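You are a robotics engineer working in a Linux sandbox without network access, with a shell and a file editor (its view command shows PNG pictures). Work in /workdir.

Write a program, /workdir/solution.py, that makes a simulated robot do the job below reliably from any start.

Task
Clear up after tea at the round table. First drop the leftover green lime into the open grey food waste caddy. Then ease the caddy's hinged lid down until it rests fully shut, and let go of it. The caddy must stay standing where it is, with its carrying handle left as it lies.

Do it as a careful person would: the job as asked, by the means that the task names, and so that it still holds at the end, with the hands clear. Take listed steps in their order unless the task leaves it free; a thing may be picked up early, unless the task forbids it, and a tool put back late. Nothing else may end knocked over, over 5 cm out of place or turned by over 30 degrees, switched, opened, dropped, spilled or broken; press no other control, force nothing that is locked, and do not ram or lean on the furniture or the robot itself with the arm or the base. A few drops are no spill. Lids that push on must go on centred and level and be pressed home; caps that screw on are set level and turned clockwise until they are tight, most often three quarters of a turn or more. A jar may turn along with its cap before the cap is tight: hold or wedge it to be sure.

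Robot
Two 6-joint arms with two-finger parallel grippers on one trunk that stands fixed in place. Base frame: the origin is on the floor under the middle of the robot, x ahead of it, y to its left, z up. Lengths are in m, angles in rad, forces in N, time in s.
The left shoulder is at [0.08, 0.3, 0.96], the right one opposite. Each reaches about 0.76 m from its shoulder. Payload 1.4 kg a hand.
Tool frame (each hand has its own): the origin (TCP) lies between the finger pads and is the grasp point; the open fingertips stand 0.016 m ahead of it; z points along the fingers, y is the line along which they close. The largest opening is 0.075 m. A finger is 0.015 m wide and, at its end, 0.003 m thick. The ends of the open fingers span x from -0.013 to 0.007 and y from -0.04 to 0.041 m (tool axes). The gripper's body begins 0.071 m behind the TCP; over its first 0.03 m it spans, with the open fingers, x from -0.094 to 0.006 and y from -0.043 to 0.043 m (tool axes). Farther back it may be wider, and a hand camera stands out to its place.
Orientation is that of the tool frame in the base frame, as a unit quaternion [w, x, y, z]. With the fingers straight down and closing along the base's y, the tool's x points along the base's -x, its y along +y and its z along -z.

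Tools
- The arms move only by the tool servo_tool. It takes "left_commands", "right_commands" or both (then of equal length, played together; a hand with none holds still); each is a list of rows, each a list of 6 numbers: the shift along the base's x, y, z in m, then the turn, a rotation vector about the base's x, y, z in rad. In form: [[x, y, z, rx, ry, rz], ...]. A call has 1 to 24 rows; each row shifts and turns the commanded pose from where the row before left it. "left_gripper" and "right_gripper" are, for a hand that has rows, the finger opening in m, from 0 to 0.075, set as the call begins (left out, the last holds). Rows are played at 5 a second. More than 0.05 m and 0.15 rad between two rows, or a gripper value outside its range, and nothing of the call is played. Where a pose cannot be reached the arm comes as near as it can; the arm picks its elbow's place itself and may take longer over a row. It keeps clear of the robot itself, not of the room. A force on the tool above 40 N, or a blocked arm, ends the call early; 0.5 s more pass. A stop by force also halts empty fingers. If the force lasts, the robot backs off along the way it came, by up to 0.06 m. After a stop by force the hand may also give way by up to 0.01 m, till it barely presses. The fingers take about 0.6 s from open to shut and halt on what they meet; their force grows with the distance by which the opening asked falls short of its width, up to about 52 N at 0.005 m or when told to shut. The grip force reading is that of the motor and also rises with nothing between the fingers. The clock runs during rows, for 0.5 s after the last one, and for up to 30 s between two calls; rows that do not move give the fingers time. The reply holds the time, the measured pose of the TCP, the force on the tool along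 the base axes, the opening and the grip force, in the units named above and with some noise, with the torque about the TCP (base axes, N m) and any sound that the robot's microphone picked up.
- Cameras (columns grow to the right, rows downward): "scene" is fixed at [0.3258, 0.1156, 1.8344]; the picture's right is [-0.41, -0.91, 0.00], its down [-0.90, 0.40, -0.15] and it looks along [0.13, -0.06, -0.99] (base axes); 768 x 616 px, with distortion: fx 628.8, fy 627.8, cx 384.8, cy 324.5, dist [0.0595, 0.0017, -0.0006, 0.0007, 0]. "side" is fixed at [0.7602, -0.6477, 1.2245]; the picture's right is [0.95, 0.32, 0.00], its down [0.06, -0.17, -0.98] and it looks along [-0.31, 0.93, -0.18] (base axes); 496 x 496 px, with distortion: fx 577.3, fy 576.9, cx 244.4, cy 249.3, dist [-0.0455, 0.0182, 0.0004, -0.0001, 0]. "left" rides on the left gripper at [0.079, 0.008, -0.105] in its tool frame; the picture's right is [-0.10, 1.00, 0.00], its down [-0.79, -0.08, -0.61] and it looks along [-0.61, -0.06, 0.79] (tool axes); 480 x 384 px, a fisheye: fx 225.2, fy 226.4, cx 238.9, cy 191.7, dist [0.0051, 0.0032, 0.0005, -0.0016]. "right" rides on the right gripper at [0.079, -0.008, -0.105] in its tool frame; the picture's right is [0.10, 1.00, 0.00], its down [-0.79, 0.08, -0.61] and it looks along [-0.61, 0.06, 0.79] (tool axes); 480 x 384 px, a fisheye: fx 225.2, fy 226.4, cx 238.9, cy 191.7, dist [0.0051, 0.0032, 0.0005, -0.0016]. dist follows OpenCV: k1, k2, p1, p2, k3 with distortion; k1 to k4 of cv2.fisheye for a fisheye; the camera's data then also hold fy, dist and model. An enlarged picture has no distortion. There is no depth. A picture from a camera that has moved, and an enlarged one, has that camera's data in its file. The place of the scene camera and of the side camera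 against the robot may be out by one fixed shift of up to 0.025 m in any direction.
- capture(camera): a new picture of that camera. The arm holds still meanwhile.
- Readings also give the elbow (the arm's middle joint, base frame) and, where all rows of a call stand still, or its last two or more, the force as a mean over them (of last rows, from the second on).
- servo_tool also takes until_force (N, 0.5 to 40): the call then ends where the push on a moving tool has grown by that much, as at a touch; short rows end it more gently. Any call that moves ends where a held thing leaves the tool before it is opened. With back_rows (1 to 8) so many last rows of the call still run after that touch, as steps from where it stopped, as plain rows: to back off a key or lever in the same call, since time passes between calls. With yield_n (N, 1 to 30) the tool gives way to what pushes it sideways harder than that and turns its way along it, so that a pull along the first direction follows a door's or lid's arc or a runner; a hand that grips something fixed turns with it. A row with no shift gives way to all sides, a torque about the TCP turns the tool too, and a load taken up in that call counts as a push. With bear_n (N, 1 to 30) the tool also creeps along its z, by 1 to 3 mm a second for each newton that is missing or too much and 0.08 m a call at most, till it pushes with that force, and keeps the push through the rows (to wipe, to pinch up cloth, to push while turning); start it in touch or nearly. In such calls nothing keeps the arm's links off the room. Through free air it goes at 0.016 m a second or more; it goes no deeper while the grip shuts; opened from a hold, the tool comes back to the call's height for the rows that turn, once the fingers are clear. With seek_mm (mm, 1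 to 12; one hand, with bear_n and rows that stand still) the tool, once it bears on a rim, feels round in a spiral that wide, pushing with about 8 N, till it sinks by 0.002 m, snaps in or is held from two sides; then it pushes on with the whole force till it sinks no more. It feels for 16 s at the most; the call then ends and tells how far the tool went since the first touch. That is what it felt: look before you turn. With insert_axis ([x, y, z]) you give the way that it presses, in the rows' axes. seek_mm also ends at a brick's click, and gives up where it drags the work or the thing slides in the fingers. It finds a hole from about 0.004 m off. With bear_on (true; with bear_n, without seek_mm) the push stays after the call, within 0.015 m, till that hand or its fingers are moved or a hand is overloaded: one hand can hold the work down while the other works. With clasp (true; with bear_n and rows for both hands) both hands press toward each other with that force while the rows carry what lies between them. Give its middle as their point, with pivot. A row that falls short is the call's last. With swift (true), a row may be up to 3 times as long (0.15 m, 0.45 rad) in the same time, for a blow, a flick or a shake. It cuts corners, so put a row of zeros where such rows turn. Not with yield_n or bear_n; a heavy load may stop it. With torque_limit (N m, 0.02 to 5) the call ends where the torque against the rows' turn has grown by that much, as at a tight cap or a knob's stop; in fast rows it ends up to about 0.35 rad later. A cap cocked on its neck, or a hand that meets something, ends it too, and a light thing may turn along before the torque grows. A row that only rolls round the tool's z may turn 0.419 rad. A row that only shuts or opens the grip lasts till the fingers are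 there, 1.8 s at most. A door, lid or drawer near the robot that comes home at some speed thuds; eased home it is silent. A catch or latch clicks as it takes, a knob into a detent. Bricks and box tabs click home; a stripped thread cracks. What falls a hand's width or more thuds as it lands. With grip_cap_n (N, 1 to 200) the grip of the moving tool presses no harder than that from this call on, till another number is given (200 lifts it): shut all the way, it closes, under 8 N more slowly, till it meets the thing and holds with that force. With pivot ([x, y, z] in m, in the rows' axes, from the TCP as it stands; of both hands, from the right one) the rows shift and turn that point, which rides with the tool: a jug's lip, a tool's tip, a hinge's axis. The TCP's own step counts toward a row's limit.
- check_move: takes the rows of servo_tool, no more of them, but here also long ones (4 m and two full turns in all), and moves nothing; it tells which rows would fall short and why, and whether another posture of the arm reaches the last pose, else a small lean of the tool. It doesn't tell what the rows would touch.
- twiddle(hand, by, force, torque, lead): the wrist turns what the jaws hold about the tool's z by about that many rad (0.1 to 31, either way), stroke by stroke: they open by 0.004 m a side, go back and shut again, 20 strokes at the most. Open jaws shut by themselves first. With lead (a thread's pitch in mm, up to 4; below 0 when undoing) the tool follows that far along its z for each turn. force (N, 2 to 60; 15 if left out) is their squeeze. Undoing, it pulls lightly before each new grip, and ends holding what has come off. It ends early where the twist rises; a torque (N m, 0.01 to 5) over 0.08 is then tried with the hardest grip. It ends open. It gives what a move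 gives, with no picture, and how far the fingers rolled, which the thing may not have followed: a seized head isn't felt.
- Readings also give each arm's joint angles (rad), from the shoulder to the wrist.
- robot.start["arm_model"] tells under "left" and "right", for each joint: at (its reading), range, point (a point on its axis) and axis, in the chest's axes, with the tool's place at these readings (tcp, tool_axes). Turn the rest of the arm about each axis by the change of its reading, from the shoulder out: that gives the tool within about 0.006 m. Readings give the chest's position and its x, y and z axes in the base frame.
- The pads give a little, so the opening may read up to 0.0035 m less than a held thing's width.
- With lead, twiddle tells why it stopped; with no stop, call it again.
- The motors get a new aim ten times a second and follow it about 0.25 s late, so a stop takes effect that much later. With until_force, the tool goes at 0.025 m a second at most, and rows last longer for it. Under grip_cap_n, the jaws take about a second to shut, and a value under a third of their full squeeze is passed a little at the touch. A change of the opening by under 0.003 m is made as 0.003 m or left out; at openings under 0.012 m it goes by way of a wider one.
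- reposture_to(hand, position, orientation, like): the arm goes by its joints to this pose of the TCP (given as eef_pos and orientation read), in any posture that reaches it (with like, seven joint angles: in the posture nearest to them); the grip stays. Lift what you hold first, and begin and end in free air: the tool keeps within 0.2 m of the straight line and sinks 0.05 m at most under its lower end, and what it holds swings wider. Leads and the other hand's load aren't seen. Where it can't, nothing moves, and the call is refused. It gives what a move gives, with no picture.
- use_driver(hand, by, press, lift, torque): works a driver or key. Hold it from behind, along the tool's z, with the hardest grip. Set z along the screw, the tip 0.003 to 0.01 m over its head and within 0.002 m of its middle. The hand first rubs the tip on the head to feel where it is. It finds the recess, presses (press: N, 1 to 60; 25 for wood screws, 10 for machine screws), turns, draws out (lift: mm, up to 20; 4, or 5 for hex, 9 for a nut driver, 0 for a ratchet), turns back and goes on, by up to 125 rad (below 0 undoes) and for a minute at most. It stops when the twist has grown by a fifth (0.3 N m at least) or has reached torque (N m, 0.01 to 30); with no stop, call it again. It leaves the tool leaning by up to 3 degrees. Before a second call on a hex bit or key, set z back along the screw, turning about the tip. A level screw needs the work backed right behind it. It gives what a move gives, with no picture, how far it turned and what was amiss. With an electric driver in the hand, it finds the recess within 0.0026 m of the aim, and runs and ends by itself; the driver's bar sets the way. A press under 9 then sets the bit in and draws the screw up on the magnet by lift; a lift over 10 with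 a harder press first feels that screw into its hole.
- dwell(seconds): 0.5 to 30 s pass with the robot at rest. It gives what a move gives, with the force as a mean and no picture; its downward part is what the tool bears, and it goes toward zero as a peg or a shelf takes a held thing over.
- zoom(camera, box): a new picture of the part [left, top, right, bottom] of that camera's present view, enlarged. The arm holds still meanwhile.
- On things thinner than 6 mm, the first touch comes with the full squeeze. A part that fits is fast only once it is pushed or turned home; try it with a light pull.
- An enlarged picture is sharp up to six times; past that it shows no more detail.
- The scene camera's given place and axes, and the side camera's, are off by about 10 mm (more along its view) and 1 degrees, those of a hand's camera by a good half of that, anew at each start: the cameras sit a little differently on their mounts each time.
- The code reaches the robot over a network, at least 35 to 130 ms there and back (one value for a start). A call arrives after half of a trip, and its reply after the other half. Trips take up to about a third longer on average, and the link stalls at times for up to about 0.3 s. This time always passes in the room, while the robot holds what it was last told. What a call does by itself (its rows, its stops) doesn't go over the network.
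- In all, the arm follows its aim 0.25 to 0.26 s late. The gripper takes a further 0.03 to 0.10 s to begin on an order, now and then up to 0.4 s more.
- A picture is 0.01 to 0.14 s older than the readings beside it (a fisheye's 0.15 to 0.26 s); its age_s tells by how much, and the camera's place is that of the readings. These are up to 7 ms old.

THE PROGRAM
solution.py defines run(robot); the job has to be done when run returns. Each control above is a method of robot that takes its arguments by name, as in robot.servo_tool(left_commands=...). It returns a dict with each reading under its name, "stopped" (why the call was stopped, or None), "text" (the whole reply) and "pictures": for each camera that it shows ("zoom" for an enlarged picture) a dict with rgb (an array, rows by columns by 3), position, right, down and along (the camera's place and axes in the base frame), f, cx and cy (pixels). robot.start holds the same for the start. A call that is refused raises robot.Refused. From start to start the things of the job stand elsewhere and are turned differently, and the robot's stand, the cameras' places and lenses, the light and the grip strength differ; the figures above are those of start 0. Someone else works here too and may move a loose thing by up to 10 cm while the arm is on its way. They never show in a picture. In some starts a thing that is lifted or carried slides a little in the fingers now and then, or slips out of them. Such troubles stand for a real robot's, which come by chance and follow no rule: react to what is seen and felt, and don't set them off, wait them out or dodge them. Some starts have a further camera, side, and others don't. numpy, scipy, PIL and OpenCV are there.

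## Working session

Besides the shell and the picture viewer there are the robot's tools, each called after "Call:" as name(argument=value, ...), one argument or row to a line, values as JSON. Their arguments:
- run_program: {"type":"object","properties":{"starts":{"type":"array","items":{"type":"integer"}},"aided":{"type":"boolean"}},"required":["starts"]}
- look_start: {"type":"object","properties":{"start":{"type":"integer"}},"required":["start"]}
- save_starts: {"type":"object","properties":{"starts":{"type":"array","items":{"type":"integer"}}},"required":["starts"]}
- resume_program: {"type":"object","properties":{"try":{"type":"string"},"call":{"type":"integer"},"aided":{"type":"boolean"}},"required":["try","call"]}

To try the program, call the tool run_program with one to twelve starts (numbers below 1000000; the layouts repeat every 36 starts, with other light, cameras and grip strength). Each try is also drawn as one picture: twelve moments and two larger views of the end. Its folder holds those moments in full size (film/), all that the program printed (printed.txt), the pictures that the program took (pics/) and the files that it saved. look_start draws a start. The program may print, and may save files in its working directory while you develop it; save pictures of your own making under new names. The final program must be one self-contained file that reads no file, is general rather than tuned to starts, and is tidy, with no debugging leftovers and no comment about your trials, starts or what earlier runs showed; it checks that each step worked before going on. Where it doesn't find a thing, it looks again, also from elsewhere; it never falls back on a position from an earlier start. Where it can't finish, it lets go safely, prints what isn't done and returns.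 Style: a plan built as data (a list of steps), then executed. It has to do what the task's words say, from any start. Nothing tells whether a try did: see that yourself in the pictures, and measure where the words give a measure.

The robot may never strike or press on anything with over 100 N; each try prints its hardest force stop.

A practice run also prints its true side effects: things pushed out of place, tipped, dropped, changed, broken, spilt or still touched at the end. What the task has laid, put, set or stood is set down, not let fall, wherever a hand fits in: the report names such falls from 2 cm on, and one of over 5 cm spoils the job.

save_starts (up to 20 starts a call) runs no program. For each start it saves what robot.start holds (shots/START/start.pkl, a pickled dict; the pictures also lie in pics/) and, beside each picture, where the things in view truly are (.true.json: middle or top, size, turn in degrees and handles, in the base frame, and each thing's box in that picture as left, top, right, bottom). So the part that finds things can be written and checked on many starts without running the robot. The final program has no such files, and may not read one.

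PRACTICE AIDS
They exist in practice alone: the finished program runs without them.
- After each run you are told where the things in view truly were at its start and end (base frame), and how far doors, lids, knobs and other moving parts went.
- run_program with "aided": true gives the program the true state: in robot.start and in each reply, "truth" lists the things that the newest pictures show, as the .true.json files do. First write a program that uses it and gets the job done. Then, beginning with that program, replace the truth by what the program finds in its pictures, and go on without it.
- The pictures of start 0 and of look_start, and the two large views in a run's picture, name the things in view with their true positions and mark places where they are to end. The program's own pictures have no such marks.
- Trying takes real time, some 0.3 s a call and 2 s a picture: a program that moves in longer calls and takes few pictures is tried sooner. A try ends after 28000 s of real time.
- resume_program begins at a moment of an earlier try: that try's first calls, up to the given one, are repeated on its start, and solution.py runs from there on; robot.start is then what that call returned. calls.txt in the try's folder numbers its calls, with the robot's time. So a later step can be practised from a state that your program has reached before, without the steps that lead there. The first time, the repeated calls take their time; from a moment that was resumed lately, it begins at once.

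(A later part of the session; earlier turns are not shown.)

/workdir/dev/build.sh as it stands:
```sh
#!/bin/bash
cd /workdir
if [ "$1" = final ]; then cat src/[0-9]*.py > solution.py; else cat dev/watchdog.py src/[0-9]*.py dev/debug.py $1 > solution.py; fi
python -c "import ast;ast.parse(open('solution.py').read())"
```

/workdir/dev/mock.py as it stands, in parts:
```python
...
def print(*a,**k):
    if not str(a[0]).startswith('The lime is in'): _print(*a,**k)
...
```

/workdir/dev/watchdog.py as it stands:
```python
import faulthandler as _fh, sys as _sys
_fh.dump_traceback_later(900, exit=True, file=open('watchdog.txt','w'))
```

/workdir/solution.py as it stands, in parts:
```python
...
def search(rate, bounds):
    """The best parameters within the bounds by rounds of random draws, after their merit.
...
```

```bash
cd /workdir && export OMP_NUM_THREADS=1 OPENBLAS_NUM_THREADS=1 && dev/build.sh final && cp -r src /tmp/src_038 && cp solution.py /tmp/solution_038.py && wc solution.py && (python -m pyflakes solution.py 2>&1 | head -5); python - <<'E'
import ast,re,collections
s=open('solution.py').read(); t=ast.parse(s)
names=collections.Counter(re.findall(r'[A-Za-z_]\w*',s))
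defs=set()
for n in ast.walk(t):
    if isinstance(n,(ast.FunctionDef,ast.ClassDef)): defs.add(n.name)
    if isinstance(n,ast.Name) and isinstance(n.ctx,ast.Store): defs.add(n.id)
    if isinstance(n,ast.Attribute) and isinstance(n.ctx,ast.Store): defs.add(n.attr)
    if isinstance(n,ast.arg): defs.add(n.arg)
    if isinstance(n,ast.alias): defs.add((n.asname or n.name).split('.')[0])
print('used once:',[d for d in defs if names[d]==1])
print('while loops:',[n.lineno for n in ast.walk(t) if isinstance(n,ast.While)])
for w in ['open(','truth','pickle','imwrite','debug','TODO','time\\.']:
    print(w,[i+1 for i,l in enumerate(s.splitlines()) if re.search(re.escape(w) if w!='time\\.' else w,l)])
print('long lines',[(i+1,len(l)) for i,l in enumerate(s.splitlines()) if len(l)>125])
# unused locals
for f in ast.walk(t):
    if isinstance(f,ast.FunctionDef):
        st={n.id for n in ast.walk(f) if isinstance(n,ast.Name) and isinstance(n.ctx,ast.Store)}|{a.arg for a in f.args.args}
        ld={n.id for n in ast.walk(f) if isinstance(n,ast.Name) and isinstance(n.ctx,ast.Load)}
        u=st-ld-{'_','self'}
        if u: print(f.name,u)
E
sed -n 1,60p dev/mock.py
```

```text
 1485  8861 73128 solution.py
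python3.13: No module named pyflakes
used once: ['__call__', 'run']
while loops: []
open( []
truth []
pickle []
imwrite []
debug []
TODO []
time\. []
long lines []
exec(open('/workdir/dev/common.py').read())
class Refused(Exception): pass
class Mock:
    Refused=Refused
    def __init__(s,n,lime=None):
        s.d=load(n); T=true_things(n); s.caddy=true_caddy(T); s.lime=np.array((T['lime']['centre'][:2] if lime is None else list(lime))+[0.747])
        s.q={h:read_joints(s.d,h) for h in HANDS}; s.cmd={h:list(forward(h,s.q[h])) for h in HANDS}; s.op={h:0.075 for h in HANDS}
        s.held=None; s.t=0; s.calls=0; s.pics=0; s.minroom=9; s.start=s.reply(); s.push=0
    def reply(s,**k):
        r={'clock':s.t,'stopped':None,'text':'',**k}
        for h,sd in HANDS.items():
            q=s.q[h]; r[h+'_joint angles']=[-sd*q[0],q[1],0,q[2],q[3],np.pi/2-sd*q[4],-sd*q[5]]; r[h+'_opening']=s.op[h]
        return r
    def capture(s,camera): s.pics+=1; return s.reply(pictures={camera:s.d['pictures'][camera]})
    def dwell(s,seconds): s.t+=seconds; return s.reply()
    def servo_tool(s,**a):
        s.calls+=1; heard=None
        for h in HANDS:
            rows=a.get(h+'_commands')
            if not rows: continue
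            assert 1<=len(rows)<=24
            for r in np.array(rows):
                assert np.linalg.norm(r[:3])<=0.05 and np.linalg.norm(r[3:])<=0.15,r
                s.cmd[h]=[s.cmd[h][0]+r[:3],turn(r[3:])@s.cmd[h][1]]; s.q[h],room=inverse(h,*s.cmd[h]); s.minroom=min(s.minroom,room); s.t+=0.2; heard=heard or (s.op[h]==0 and s.cmd[h][0][2]<0.89 and 'click')
            s.t+=0.5
            if h+'_gripper' in a:
                g=a[h+'_gripper']; s.op[h]=g
                if g==0 and np.linalg.norm(s.cmd[h][0]-s.lime)<0.03: s.op[h]=0.047; s.held=h
                elif s.held==h: s.lime=np.r_[s.cmd[h][0][:2],0.75]; s.held=None; heard='thud'
        return s.reply(heard=heard)
class View:
    def __init__(s,name,*a): s.name=name
Estimate.check_fingers=lambda *a:True
def sc(self,view,lids=None,anywhere=True): self.assume(CADDY,M.caddy,0.01); self.x[SLACK['left']]=0; self.x[SLACK['right']]=0; return True
def sl(self,view,**k): self.x[LIME]=M.lime; return True
Estimate.spot_caddy=sc; Estimate.spot_lime=sl; Estimate.absorb=lambda *a:True
find_cups=lambda v,x:[np.array(t['centre'][:2]) for n,t in true_things(S).items() if 'cup' in n]
_r=Planner.route; notes=[]
def rr(self,*a,**k):
    t=time.time(); p=_r(self,*a,**k); notes.append('%s%.1f/%.2f'%(self.hand[0].upper() if k else self.hand[0],np.linalg.norm(np.diff(p,axis=0)*LEVER,axis=1).sum(),forward(self.hand,p)[0][:,2].max())); return p
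Planner.route=rr
_l=Planner.lid_on_finger
_db=Job.draw_back
def db(self,hand,dist,**k):
    if self.hold is not None and dist: notes.append('rest%.1f'%(self.planner(hand).lid_on_finger(self.joints(hand),LID_JAWS)/DEG))
    _db(self,hand,dist,**k)
Job.draw_back=db
_print=print
def print(*a,**k):
    if not str(a[0]).startswith('The lime is in'): _print(*a,**k)
if __name__=='__main__':
  for S in [int(a) for a in sys.argv[1:]] or range(36):
    M=Mock(S); notes.clear(); t=time.time(); run(M); print(S,'t%.0f calls %d pics %d room %.2f cpu %.0f'%(M.t,M.calls,M.pics,M.minroom,time.time()-t),*notes,flush=True)
```

```bash
cd /workdir && export OMP_NUM_THREADS=1 OPENBLAS_NUM_THREADS=1 && cat dev/common.py | head -20; timeout 400 python dev/mock.py 16 25 17 1 2>&1 | tail; cmp solution.py /tmp/solution_038.py && echo same; python -c "print([(n,n%36) for n in range(1152,1190)])"
```

```text
import sys,json,pickle,glob,os,time
import numpy as np,cv2
np.set_printoptions(precision=3,suppress=True,linewidth=170)
for _f in sorted(glob.glob('/workdir/src/[0-9]*.py')): exec(compile(open(_f).read(),_f,'exec'))
def true_things(s):
    T={}
    for f in glob.glob(f'/workdir/shots/{s}/pics/*.true.json'):
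        for t in json.load(open(f))['things']: T[t['name']]=t
    return T
def load(s): return pickle.load(open(f'/workdir/shots/{s}/start.pkl','rb'))
def true_caddy(T):
    c=T['food waste caddy']; return np.array(c['centre'][:2]+[c['yaw']*DEG])
def wrap(a): return (a+np.pi)%(2*np.pi)-np.pi
def draw(view,x,outlines,scale=1,gamma=0.7):
    im=(255*(view.lens['rgb'][...,::-1]/255.)**gamma).astype('u1')
    im=cv2.resize(im,None,fx=scale,fy=scale,interpolation=cv2.INTER_CUBIC)
    for o in outlines:
        pl,al=o(view,x)
        if len(al):
            for u in view.project(x,pl(x)): cv2.circle(im,tuple(np.int32(((u+0.5)*scale-0.5)*8)),9,(0,255,0),-1,cv2.LINE_AA,3)
16 t129 calls 49 pics 38 room 0.15 cpu 5 l0.7/0.89 L0.4/0.97 l0.4/0.82 l0.4/0.98 l0.4/1.13 rest3.3 l0.7/0.99 l0.6/1.01
25 t123 calls 49 pics 32 room 0.21 cpu 9 L1.0/1.21 R0.9/1.19 l0.4/0.89 l0.9/1.20 l0.9/1.15 r0.8/1.13 rest3.2 r0.7/0.99 r0.5/1.00
17 t110 calls 39 pics 32 room 0.27 cpu 7 L0.9/1.16 R0.8/1.19 r1.0/0.89 r0.8/1.19 r0.5/1.13 rest3.5 r0.9/0.99 r0.5/1.00
1 t103 calls 33 pics 32 room 0.29 cpu 6 L0.5/0.98 R0.4/0.97 r0.9/0.89 r0.4/1.00 r0.8/1.16 rest4.4 r1.0/0.99 r0.4/1.01
same
[(1152, 0), (1153, 1), (1154, 2), (1155, 3), (1156, 4), (1157, 5), (1158, 6), (1159, 7), (1160, 8), (1161, 9), (1162, 10), (1163, 11), (1164, 12), (1165, 13), (1166, 14), (1167, 15), (1168, 16), (1169, 17), (1170, 18), (1171, 19), (1172, 20), (1173, 21), (1174, 22), (1175, 23), (1176, 24), (1177, 25), (1178, 26), (1179, 27), (1180, 28), (1181, 29), (1182, 30), (1183, 31), (1184, 32), (1185, 33), (1186, 34), (1187, 35), (1188, 0), (1189, 1)]
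```

Call:
run_program(
  starts=[1153,1168,1169,1177,1181,1154,1157,1160,1164,1172,1174,1185],
)

```text
start 1153: the program ran to its end; ended at 162 s after 95 calls; force stops 0; side effects: none; picture: runs/038_start1153/film.png
truly, at the start (base frame, m): lime middle [0.472, 0.072, 0.744], turned 65.0 degrees; food waste caddy middle [0.565, -0.146, 0.819], turned -117.0 degrees; food waste caddy lid middle [0.681, -0.207, 1.004], turned to 108.0 degrees (shut 0.0, open 108.0); food waste caddy handle middle [0.648, -0.19, 0.878], turned to -94.0 degrees (shut -94.0, open 94.0); cornflower teacup middle [0.778, -0.259, 0.754], turned -59.0 degrees
truly, at the end (base frame, m): lime middle [0.583, -0.202, 0.749], turned 95.0 degrees; food waste caddy middle [0.565, -0.147, 0.819], turned -117.0 degrees; food waste caddy lid middle [0.564, -0.146, 0.92], turned to -0.0 degrees (shut 0.0, open 108.0); food waste caddy handle middle [0.648, -0.19, 0.878], turned to -94.0 degrees (shut -94.0, open 94.0); cloth-bound book middle [0.057, -0.627, 1.0], turned 134.0 degrees; cloth-bound book middle [0.024, -0.594, 0.995], turned 137.0 degrees; cloth-bound book middle [0.087, -0.66, 1.006], turned 134.0 degrees; cloth-bound book middle [0.121, -0.691, 1.011], turned 134.0 degrees; cloth-bound book middle [0.153, -0.724, 1.017], turned 135.0 degrees; cornflower teacup middle [0.778, -0.259, 0.754], turned -59.0 degrees
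truly, parts that move: food waste caddy lid turns from 0 (shut) to 108 (open) degrees: 108 at the start, -0 to 108 on the way, -0 at the end; food waste caddy handle turns from -94 (shut) to 94 (open) degrees: -94 at the start, -94 to -94 on the way, -94 at the end
The lime is in the caddy, and the lid is shut.

start 1168: the program ran to its end; ended at 207 s after 122 calls; force stops 0; side effects: none; picture: runs/038_start1168/film.png
truly, at the start (base frame, m): lime middle [0.752, 0.059, 0.744], turned -98.0 degrees; food waste caddy middle [0.489, -0.06, 0.819], turned 158.0 degrees; food waste caddy lid middle [0.439, -0.181, 1.004], turned to 108.0 degrees (shut 0.0, open 108.0); cornflower teacup middle [0.369, -0.243, 0.754], turned -149.0 degrees; food waste caddy handle middle [0.453, -0.147, 0.878], turned to -94.0 degrees (shut -94.0, open 94.0); marigold teacup middle [0.735, -0.298, 0.754], turned -133.0 degrees
truly, at the end (base frame, m): lime middle [0.474, -0.041, 0.748], turned -114.0 degrees; food waste caddy middle [0.489, -0.06, 0.819], turned 158.0 degrees; food waste caddy lid middle [0.489, -0.059, 0.92], turned to -0.0 degrees (shut 0.0, open 108.0); cornflower teacup middle [0.369, -0.243, 0.754], turned -149.0 degrees; food waste caddy handle middle [0.453, -0.147, 0.878], turned to -94.0 degrees (shut -94.0, open 94.0); marigold teacup middle [0.735, -0.298, 0.754], turned -133.0 degrees
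truly, parts that move: food waste caddy lid turns from 0 (shut) to 108 (open) degrees: 108 at the start, -0 to 108 on the way, -0 at the end; food waste caddy handle turns from -94 (shut) to 94 (open) degrees: -94 at the start, -94 to -94 on the way, -94 at the end
The lime is in the caddy, and the lid is shut.

start 1169: the program ran to its end; ended at 161 s after 93 calls; force stops 0; side effects: none; picture: runs/038_start1169/film.png
truly, at the start (base frame, m): lime middle [0.451, 0.07, 0.744], turned -42.0 degrees; food waste caddy middle [0.593, -0.155, 0.819], turned 16.0 degrees; food waste caddy lid middle [0.558, -0.029, 1.004], turned to 108.0 degrees (shut 0.0, open 108.0); food waste caddy handle middle [0.568, -0.065, 0.878], turned to -94.0 degrees (shut -94.0, open 94.0); cornflower teacup middle [0.784, -0.265, 0.754], turned -59.0 degrees
truly, at the end (base frame, m): lime middle [0.664, -0.188, 0.751], turned 101.0 degrees; food waste caddy middle [0.594, -0.157, 0.819], turned 16.0 degrees; food waste caddy lid middle [0.595, -0.158, 0.92], turned to -0.0 degrees (shut 0.0, open 108.0); food waste caddy handle middle [0.569, -0.067, 0.878], turned to -94.0 degrees (shut -94.0, open 94.0); cloth-bound book middle [0.057, -0.627, 1.0], turned 134.0 degrees; cloth-bound book middle [0.087, -0.66, 1.006], turned 134.0 degrees; cloth-bound book middle [0.024, -0.594, 0.995], turned 137.0 degrees
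truly, parts that move: food waste caddy lid turns from 0 (shut) to 108 (open) degrees: 108 at the start, -0 to 108 on the way, -0 at the end; food waste caddy handle turns from -94 (shut) to 94 (open) degrees: -94 at the start, -94 to -94 on the way, -94 at the end
The lime is in the caddy, and the lid is shut.

start 1177: the program ran to its end; ended at 183 s after 99 calls; force stops 0; side effects: none; picture: runs/038_start1177/film.png
truly, at the start (base frame, m): lime middle [0.402, 0.121, 0.744], turned -116.0 degrees; food waste caddy middle [0.503, -0.018, 0.819], turned 31.0 degrees; food waste caddy lid middle [0.437, 0.095, 1.004], turned to 108.0 degrees (shut 0.0, open 108.0); food waste caddy handle middle [0.455, 0.063, 0.878], turned to -94.0 degrees (shut -94.0, open 94.0); cornflower teacup middle [0.657, -0.137, 0.754], turned -59.0 degrees
truly, at the end (base frame, m): lime middle [0.445, 0.005, 0.749], turned -87.0 degrees; food waste caddy middle [0.503, -0.018, 0.819], turned 30.0 degrees; food waste caddy lid middle [0.503, -0.019, 0.92], turned to -0.0 degrees (shut 0.0, open 108.0); food waste caddy handle middle [0.455, 0.063, 0.878], turned to -94.0 degrees (shut -94.0, open 94.0); cornflower teacup middle [0.657, -0.137, 0.754], turned -59.0 degrees; cloth-bound book middle [0.057, -0.627, 1.0], turned 134.0 degrees; cloth-bound book middle [0.024, -0.594, 0.995], turned 137.0 degrees; cloth-bound book middle [0.087, -0.66, 1.006], turned 134.0 degrees; cloth-bound book middle [0.121, -0.691, 1.011], turned 134.0 degrees; cloth-bound book middle [0.153, -0.724, 1.017], turned 135.0 degrees
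truly, parts that move: food waste caddy lid turns from 0 (shut) to 108 (open) degrees: 108 at the start, -0 to 108 on the way, -0 at the end; food waste caddy handle turns from -94 (shut) to 94 (open) degrees: -94 at the start, -94 to -94 on the way, -94 at the end
The lime is in the caddy, and the lid is shut.

start 1181: the program ran to its end; ended at 191 s after 111 calls; force stops 0; side effects: none; picture: runs/038_start1181/film.png
truly, at the start (base frame, m): lime middle [0.408, 0.112, 0.744], turned 76.0 degrees; food waste caddy middle [0.544, -0.174, 0.819], turned -54.0 degrees; food waste caddy lid middle [0.65, -0.097, 1.004], turned to 108.0 degrees (shut 0.0, open 108.0); food waste caddy handle middle [0.62, -0.119, 0.878], turned to -94.0 degrees (shut -94.0, open 94.0); cornflower teacup middle [0.775, -0.256, 0.754], turned -59.0 degrees
truly, at the end (base frame, m): lime middle [0.609, -0.192, 0.749], turned 70.0 degrees; food waste caddy middle [0.543, -0.174, 0.819], turned -56.0 degrees; food waste caddy lid middle [0.542, -0.174, 0.92], turned to -0.0 degrees (shut 0.0, open 108.0); food waste caddy handle middle [0.62, -0.121, 0.878], turned to -94.0 degrees (shut -94.0, open 94.0); cloth-bound book middle [0.057, -0.627, 1.0], turned 134.0 degrees; cloth-bound book middle [0.024, -0.594, 0.995], turned 137.0 degrees; cloth-bound book middle [0.087, -0.66, 1.006], turned 134.0 degrees; cloth-bound book middle [0.121, -0.691, 1.011], turned 134.0 degrees; cornflower teacup middle [0.775, -0.256, 0.754], turned -59.0 degrees
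truly, parts that move: food waste caddy lid turns from 0 (shut) to 108 (open) degrees: 108 at the start, -0 to 108 on the way, -0 at the end; food waste caddy handle turns from -94 (shut) to 94 (open) degrees: -94 at the start, -94 to -94 on the way, -94 at the end
Could not pick up the lime: things are no longer where they were.
The lime is in the caddy, and the lid is shut.

start 1154: the program ran to its end; ended at 187 s after 99 calls; force stops 0; side effects: none; picture: runs/038_start1154/film.png
truly, at the start (base frame, m): lime middle [0.463, 0.041, 0.744], turned -165.0 degrees; food waste caddy middle [0.6, -0.132, 0.819], turned -49.0 degrees; food waste caddy lid middle [0.699, -0.047, 1.004], turned to 108.0 degrees (shut 0.0, open 108.0); food waste caddy handle middle [0.671, -0.071, 0.878], turned to -94.0 degrees (shut -94.0, open 94.0); cornflower teacup middle [0.791, -0.271, 0.754], turned -59.0 degrees
truly, at the end (base frame, m): lime middle [0.627, -0.159, 0.749], turned -87.0 degrees; food waste caddy middle [0.601, -0.133, 0.819], turned -49.0 degrees; food waste caddy lid middle [0.6, -0.134, 0.92], turned to -0.0 degrees (shut 0.0, open 108.0); food waste caddy handle middle [0.672, -0.072, 0.878], turned to -94.0 degrees (shut -94.0, open 94.0); cloth-bound book middle [0.059, -0.63, 0.995], turned 137.0 degrees; cloth-bound book middle [0.092, -0.662, 1.0], turned 134.0 degrees; cloth-bound book middle [0.122, -0.695, 1.006], turned 134.0 degrees; cloth-bound book middle [0.156, -0.727, 1.011], turned 134.0 degrees
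truly, parts that move: food waste caddy lid turns from 0 (shut) to 108 (open) degrees: 108 at the start, -0 to 108 on the way, -0 at the end; food waste caddy handle turns from -94 (shut) to 94 (open) degrees: -94 at the start, -94 to -94 on the way, -94 at the end
The lime is in the caddy, and the lid is shut.

start 1157: the program ran to its end; ended at 145 s after 91 calls; force stops 0; side effects: none; picture: runs/038_start1157/film.png
truly, at the start (base frame, m): lime middle [0.437, 0.243, 0.744], turned 144.0 degrees; food waste caddy middle [0.626, 0.037, 0.819], turned -52.0 degrees; food waste caddy lid middle [0.729, 0.117, 1.004], turned to 108.0 degrees (shut 0.0, open 108.0); food waste caddy handle middle [0.7, 0.095, 0.878], turned to -94.0 degrees (shut -94.0, open 94.0); cornflower teacup middle [0.77, -0.094, 0.754], turned -59.0 degrees; marigold teacup middle [0.829, 0.275, 0.754], turned -43.0 degrees
truly, at the end (base frame, m): lime middle [0.65, 0.008, 0.748], turned 67.0 degrees; food waste caddy middle [0.625, 0.038, 0.819], turned -52.0 degrees; food waste caddy lid middle [0.625, 0.037, 0.92], turned to -0.0 degrees (shut 0.0, open 108.0); food waste caddy handle middle [0.7, 0.095, 0.878], turned to -94.0 degrees (shut -94.0, open 94.0); cloth-bound book middle [0.052, -0.624, 1.006], turned 134.0 degrees; cloth-bound book middle [0.086, -0.656, 1.011], turned 134.0 degrees; cloth-bound book middle [0.021, -0.592, 1.0], turned 134.0 degrees; cloth-bound book middle [0.118, -0.688, 1.017], turned 135.0 degrees; cloth-bound book middle [-0.012, -0.559, 0.995], turned 137.0 degrees
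truly, parts that move: food waste caddy lid turns from 0 (shut) to 108 (open) degrees: 108 at the start, -0 to 108 on the way, -0 at the end; food waste caddy handle turns from -94 (shut) to 94 (open) degrees: -94 at the start, -94 to -94 on the way, -94 at the end
The lime is in the caddy, and the lid is shut.

start 1160: the program ran to its end; ended at 160 s after 91 calls; force stops 0; side effects: none; picture: runs/038_start1160/film.png
truly, at the start (base frame, m): lime middle [0.374, 0.06, 0.744], turned 97.0 degrees; food waste caddy middle [0.506, -0.098, 0.819], turned -89.0 degrees; food waste caddy lid middle [0.637, -0.096, 1.004], turned to 108.0 degrees (shut 0.0, open 108.0); food waste caddy handle middle [0.6, -0.096, 0.878], turned to -94.0 degrees (shut -94.0, open 94.0); cornflower teacup middle [0.77, -0.165, 0.754], turned -59.0 degrees
truly, at the end (base frame, m): lime middle [0.456, -0.075, 0.752], turned 143.0 degrees; food waste caddy middle [0.506, -0.097, 0.819], turned -89.0 degrees; food waste caddy lid middle [0.505, -0.097, 0.92], turned to -0.0 degrees (shut 0.0, open 108.0); food waste caddy handle middle [0.6, -0.096, 0.878], turned to -94.0 degrees (shut -94.0, open 94.0); cloth-bound book middle [0.057, -0.627, 1.0], turned 134.0 degrees; cloth-bound book middle [0.087, -0.66, 1.006], turned 134.0 degrees; cloth-bound book middle [0.024, -0.594, 0.995], turned 137.0 degrees; cloth-bound book middle [0.121, -0.691, 1.011], turned 134.0 degrees; cloth-bound book middle [0.153, -0.724, 1.017], turned 135.0 degrees
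truly, parts that move: food waste caddy lid turns from 0 (shut) to 108 (open) degrees: 108 at the start, -0 to 108 on the way, -0 at the end; food waste caddy handle turns from -94 (shut) to 94 (open) degrees: -94 at the start, -94 to -94 on the way, -94 at the end
The lime is in the caddy, and the lid is shut.

start 1164: the program ran to its end; ended at 164 s after 95 calls; force stops 0; side effects: none; picture: runs/038_start1164/film.png
truly, at the start (base frame, m): lime middle [0.371, 0.047, 0.744], turned -56.0 degrees; food waste caddy middle [0.56, -0.137, 0.819], turned -78.0 degrees; food waste caddy lid middle [0.688, -0.11, 1.004], turned to 108.0 degrees (shut 0.0, open 108.0); food waste caddy handle middle [0.652, -0.118, 0.878], turned to -94.0 degrees (shut -94.0, open 94.0); cornflower teacup middle [0.8, -0.206, 0.754], turned -59.0 degrees
truly, at the end (base frame, m): lime middle [0.606, -0.103, 0.751], turned -46.0 degrees; food waste caddy middle [0.562, -0.137, 0.819], turned -78.0 degrees; food waste caddy lid middle [0.561, -0.137, 0.92], turned to -0.0 degrees (shut 0.0, open 108.0); food waste caddy handle middle [0.654, -0.118, 0.878], turned to -94.0 degrees (shut -94.0, open 94.0); cloth-bound book middle [0.059, -0.63, 0.995], turned 137.0 degrees; cloth-bound book middle [0.092, -0.662, 1.0], turned 134.0 degrees; cloth-bound book middle [0.122, -0.695, 1.006], turned 134.0 degrees; cloth-bound book middle [0.156, -0.727, 1.011], turned 134.0 degrees
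truly, parts that move: food waste caddy lid turns from 0 (shut) to 108 (open) degrees: 108 at the start, -0 to 108 on the way, -0 at the end; food waste caddy handle turns from -94 (shut) to 94 (open) degrees: -94 at the start, -94 to -94 on the way, -94 at the end
The lime is in the caddy, and the lid is shut.

start 1172: the program ran to its end; ended at 162 s after 93 calls; force stops 0; side effects: none; picture: runs/038_start1172/film.png
truly, at the start (base frame, m): lime middle [0.386, -0.022, 0.744], turned 141.0 degrees; food waste caddy middle [0.646, -0.079, 0.819], turned -125.0 degrees; food waste caddy lid middle [0.753, -0.153, 1.004], turned to 108.0 degrees (shut 0.0, open 108.0); food waste caddy handle middle [0.723, -0.133, 0.878], turned to -94.0 degrees (shut -94.0, open 94.0); cornflower teacup middle [0.777, -0.257, 0.754], turned -59.0 degrees
truly, at the end (base frame, m): lime middle [0.705, -0.045, 0.749], turned 127.0 degrees; food waste caddy middle [0.646, -0.079, 0.819], turned -124.0 degrees; food waste caddy lid middle [0.646, -0.079, 0.92], turned to -0.0 degrees (shut 0.0, open 108.0); food waste caddy handle middle [0.724, -0.132, 0.878], turned to -94.0 degrees (shut -94.0, open 94.0); cloth-bound book middle [0.057, -0.627, 1.0], turned 134.0 degrees; cloth-bound book middle [0.024, -0.594, 0.995], turned 137.0 degrees; cloth-bound book middle [0.087, -0.66, 1.006], turned 134.0 degrees; cloth-bound book middle [0.121, -0.691, 1.011], turned 134.0 degrees; cornflower teacup middle [0.777, -0.257, 0.754], turned -59.0 degrees; cloth-bound book middle [0.153, -0.724, 1.017], turned 135.0 degrees
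truly, parts that move: food waste caddy lid turns from 0 (shut) to 108 (open) degrees: 108 at the start, -0 to 108 on the way, -0 at the end; food waste caddy handle turns from -94 (shut) to 94 (open) degrees: -94 at the start, -94 to -94 on the way, -94 at the end
The lime is in the caddy, and the lid is shut.

start 1174: the program ran to its end; ended at 175 s after 99 calls; force stops 0; side effects: none; picture: runs/038_start1174/film.png
truly, at the start (base frame, m): lime middle [0.457, -0.029, 0.744], turned -129.0 degrees; food waste caddy middle [0.652, 0.013, 0.819], turned -123.0 degrees; food waste caddy lid middle [0.762, -0.058, 1.004], turned to 108.0 degrees (shut 0.0, open 108.0); food waste caddy handle middle [0.731, -0.038, 0.878], turned to -94.0 degrees (shut -94.0, open 94.0); cornflower teacup middle [0.796, -0.139, 0.754], turned -59.0 degrees
truly, at the end (base frame, m): lime middle [0.711, 0.015, 0.749], turned -38.0 degrees; food waste caddy middle [0.651, 0.012, 0.819], turned -122.0 degrees; food waste caddy lid middle [0.65, 0.012, 0.92], turned to -0.0 degrees (shut 0.0, open 108.0)
truly, parts that move: food waste caddy lid turns from 0 (shut) to 108 (open) degrees: 108 at the start, -0 to 108 on the way, -0 at the end; food waste caddy handle turns from -94 (shut) to 94 (open) degrees: -94 at the start, -94 to -94 on the way, -94 at the end
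The lime is in the caddy, and the lid is shut.

start 1185: the program ran to its end; ended at 188 s after 101 calls; force stops 0; side effects: none; picture: runs/038_start1185/film.png
truly, at the start (base frame, m): lime middle [0.389, 0.004, 0.744], turned -68.0 degrees; food waste caddy middle [0.581, -0.118, 0.819], turned -58.0 degrees; food waste caddy lid middle [0.691, -0.049, 1.004], turned to 108.0 degrees (shut 0.0, open 108.0); cornflower teacup middle [0.689, -0.317, 0.754], turned -59.0 degrees; food waste caddy handle middle [0.66, -0.069, 0.878], turned to -94.0 degrees (shut -94.0, open 94.0)
truly, at the end (base frame, m): lime middle [0.59, -0.112, 0.748], turned -111.0 degrees; food waste caddy middle [0.58, -0.118, 0.819], turned -58.0 degrees; food waste caddy lid middle [0.58, -0.118, 0.92], turned to -0.0 degrees (shut 0.0, open 108.0); cornflower teacup middle [0.689, -0.317, 0.754], turned -59.0 degrees; food waste caddy handle middle [0.66, -0.069, 0.878], turned to -94.0 degrees (shut -94.0, open 94.0); cloth-bound book middle [0.059, -0.63, 0.995], turned 137.0 degrees; cloth-bound book middle [0.092, -0.662, 1.0], turned 134.0 degrees; cloth-bound book middle [0.122, -0.695, 1.006], turned 134.0 degrees; cloth-bound book middle [0.156, -0.727, 1.011], turned 134.0 degrees
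truly, parts that move: food waste caddy lid turns from 0 (shut) to 108 (open) degrees: 108 at the start, -0 to 108 on the way, -0 at the end; food waste caddy handle turns from -94 (shut) to 94 (open) degrees: -94 at the start, -94 to -94 on the way, -94 at the end
The lime is in the caddy, and the lid is shut.
```

```bash
cd /workdir && cmp solution.py /tmp/solution_038.py && echo "solution unchanged"; ls runs/038_start1181; for d in runs/038_*; do echo "$d: $(cat $d/printed.txt | tr '\n' '|')"; done; head -12 runs/038_start1181/calls.txt | cut -c1-260; grep -il -E "thud|click" runs/038_*/calls.txt | wc -l
```

```text
solution unchanged
calls.txt
film
film.png
pics
printed.txt
solution.py
runs/038_start1153: The lime is in the caddy, and the lid is shut.|
runs/038_start1154: The lime is in the caddy, and the lid is shut.|
runs/038_start1157: The lime is in the caddy, and the lid is shut.|
runs/038_start1160: The lime is in the caddy, and the lid is shut.|
runs/038_start1164: The lime is in the caddy, and the lid is shut.|
runs/038_start1168: The lime is in the caddy, and the lid is shut.|
runs/038_start1169: The lime is in the caddy, and the lid is shut.|
runs/038_start1172: The lime is in the caddy, and the lid is shut.|
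runs/038_start1174: The lime is in the caddy, and the lid is shut.|
runs/038_start1177: The lime is in the caddy, and the lid is shut.|
runs/038_start1181: Could not pick up the lime: things are no longer where they were.|The lime is in the caddy, and the lid is shut.|
runs/038_start1185: The lime is in the caddy, and the lid is shut.|
1 1.4 s servo_tool
2 2.8 s servo_tool
3 3.9 s dwell
4 4.0 s capture
5 5.1 s dwell
6 5.2 s capture
7 6.9 s dwell
8 7.0 s capture
9 10.4 s dwell
10 10.5 s capture
11 12.5 s dwell
12 12.6 s capture
0
```

View /workdir/runs/038_start1181/film.png

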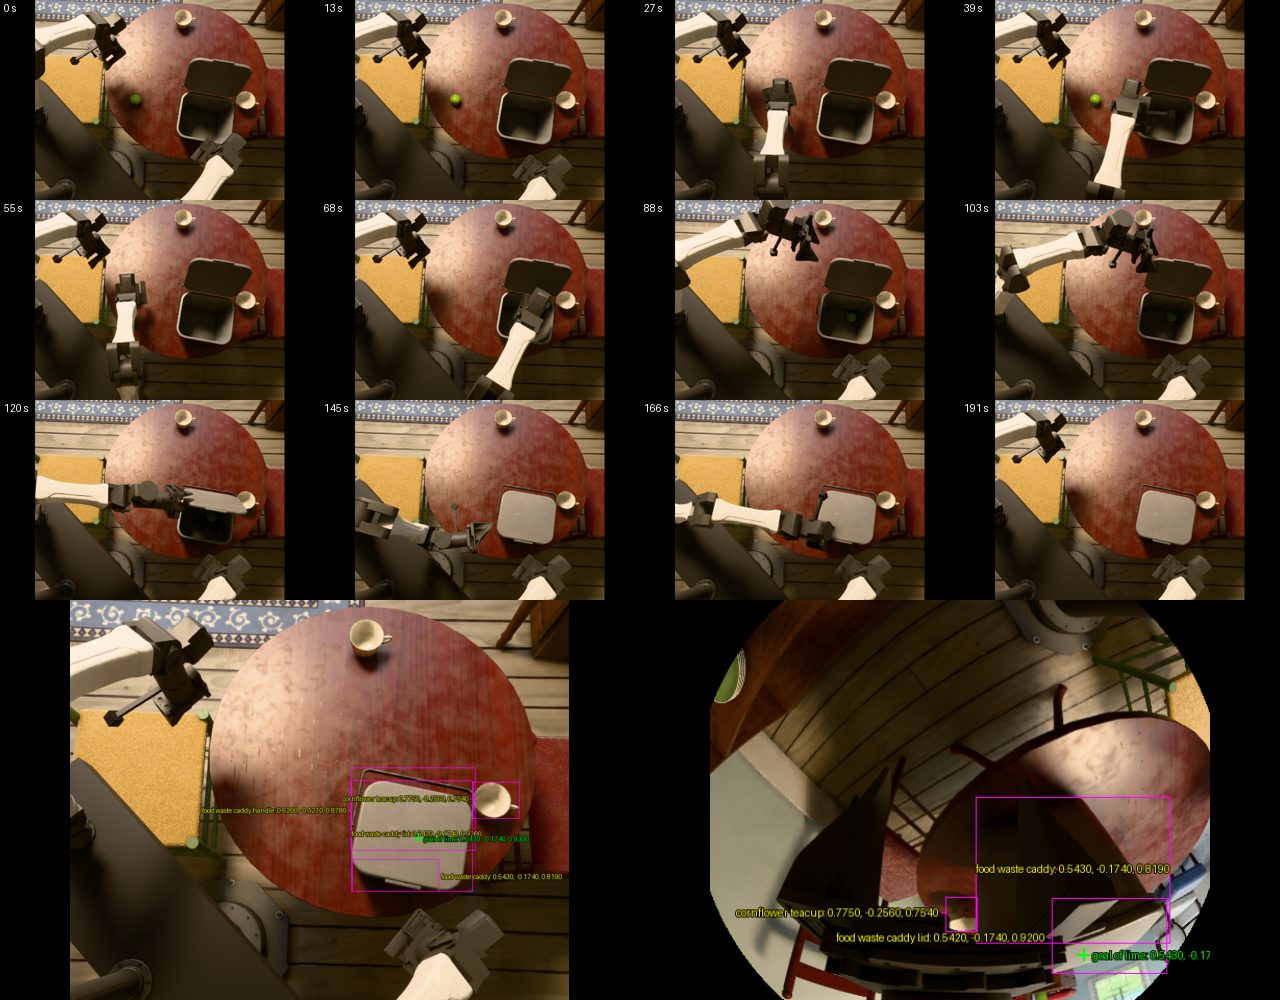

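View /workdir/runs/038_start1168/film.png

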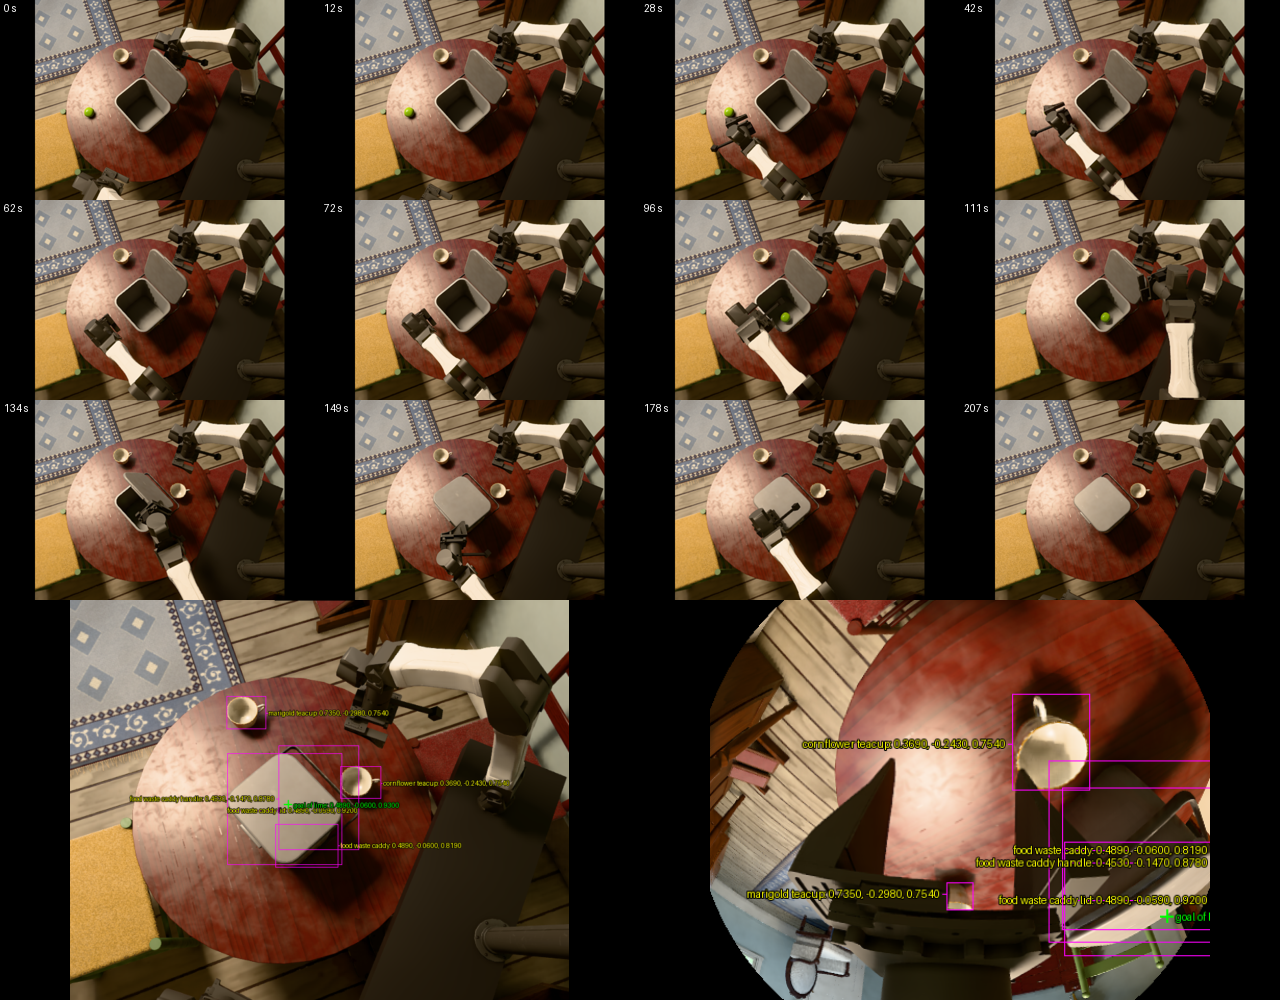

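```bash
cd /workdir && ls runs/038_start1181/film runs/038_start1181/pics | head -70 | tr '\n' ' '; python - <<'E'
import glob,cv2,numpy as np
tiles=[]
for d in sorted(glob.glob('runs/038_*')):
    f=cv2.imread(d+'/film.png')
    t=f[400:600,960:1280].copy()
    t=cv2.resize(t[:,30:290],None,fx=1.4,fy=1.4,interpolation=cv2.INTER_CUBIC)
    cv2.putText(t,d[-4:],(8,270),0,0.7,(255,255,255),2)
    tiles.append(t)
cv2.imwrite('/tmp/ends_038.png',np.vstack([np.hstack(tiles[i:i+4]) for i in (0,4,8)]))
E
sed -n 12,45p runs/038_start1181/calls.txt | tr '\n' ';'
```

```text
runs/038_start1181/film: 00_0s.png 01_13s.png 02_27s.png 03_39s.png 04_55s.png 05_68s.png 06_88s.png 07_103s.png 08_120s.png 09_145s.png 10_166s.png 11_191s.png  runs/038_start1181/pics: 000_left.json 000_left.png 000_right.json 000_right.png 000_scene.json 000_scene.png 000_side.json 000_side.png 004_left.json 004_left.png 007_right.json 007_right.png 009_scene.json 009_scene.png 011_scene.json 011_scene.png 013_scene.json 013_scene.png 015_scene.json 015_scene.png 017_scene.json 017_scene.png 019_scene.json 019_scene.png 023_right.json 023_right.png 025_scene.json 025_scene.png 027_scene.json 027_scene.png 029_scene.json 029_scene.png 031_scene.json 031_scene.png 035_right.json 035_right.png 039_right.json 039_right.png 041_scene.json 041_scene.png 043_scene.json 043_scene.png 046_right.json 046_right.png 049_scene.json 049_scene.png 057_scene.json 057_scene.png 060_scene.json 060_scene.png 064_right.json 064_right.png 069_scene.json 069_scene.png 071_scene.json 12 12.6 s capture;13 15.6 s dwell;14 15.6 s capture;15 18.0 s dwell;16 18.1 s capture;17 19.2 s dwell;18 19.3 s capture;19 26.7 s servo_tool;20 27.8 s dwell;21 27.9 s capture;22 29.0 s dwell;23 29.1 s capture;24 30.4 s dwell;25 30.5 s capture;26 32.9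 s dwell;27 33.0 s capture;28 34.1 s dwell;29 34.2 s capture;30 38.3 s servo_tool;31 39.4 s dwell;32 39.5 s capture;33 45.6 s servo_tool;34 46.7 s dwell;35 46.8 s capture;36 47.8 s dwell;37 47.9 s capture;38 49.2 s dwell;39 49.3 s capture;40 52.6 s servo_tool;41 53.7 s dwell;42 53.8 s capture;43 54.9 s dwell;44 55.0 s capture;45 57.4 s servo_tool;
```

View /tmp/ends_038.png

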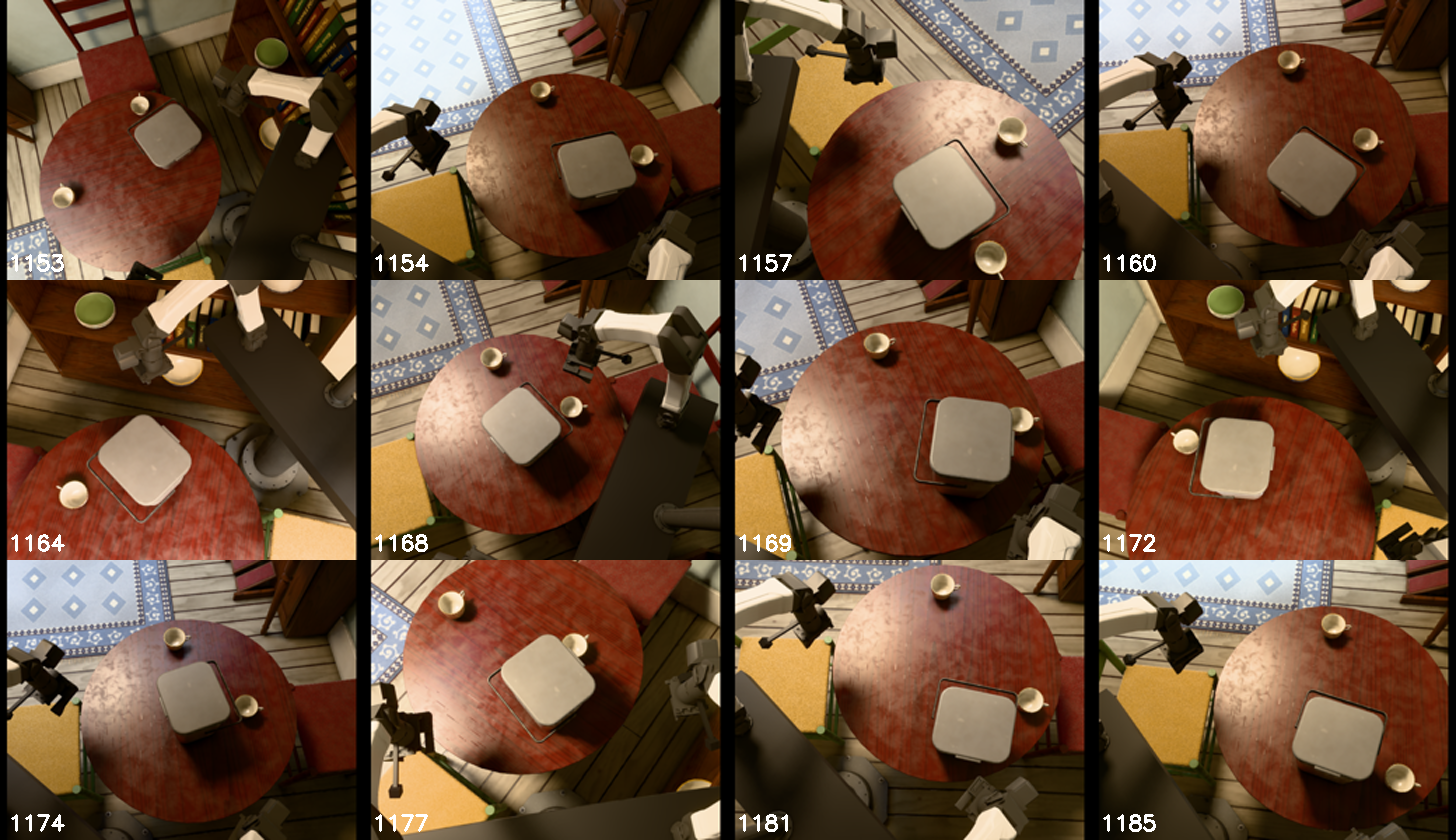

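```bash
cd /workdir && python - <<'E'
import cv2,numpy as np
d='runs/038_start1181/film/'
ims={n:cv2.imread(d+n).astype(np.float32) for n in ['01_13s.png','03_39s.png']}
for n,im in ims.items():
    b,g,r=np.moveaxis(cv2.GaussianBlur(im,(0,0),1),2,0)
    m=np.uint8((g>r)&(b<0.45*g)&(g>70))
    k,lab,st,c=cv2.connectedComponentsWithStats(m)
    print(n,im.shape,[(c[i].round(1).tolist(),int(st[i,4])) for i in range(1,k) if st[i,4]>80 and 0.25<c[i][0]/im.shape[1]<0.6 and 0.35<c[i][1]/im.shape[0]<0.65])
E
cmp solution.py runs/038_start1181/solution.py && echo "solution.py is the file that ran"
```

```text
01_13s.png (400, 640, 3) [([270.5, 197.5], 263)]
03_39s.png (400, 640, 3) [([270.5, 197.6], 268)]
solution.py is the file that ran
```

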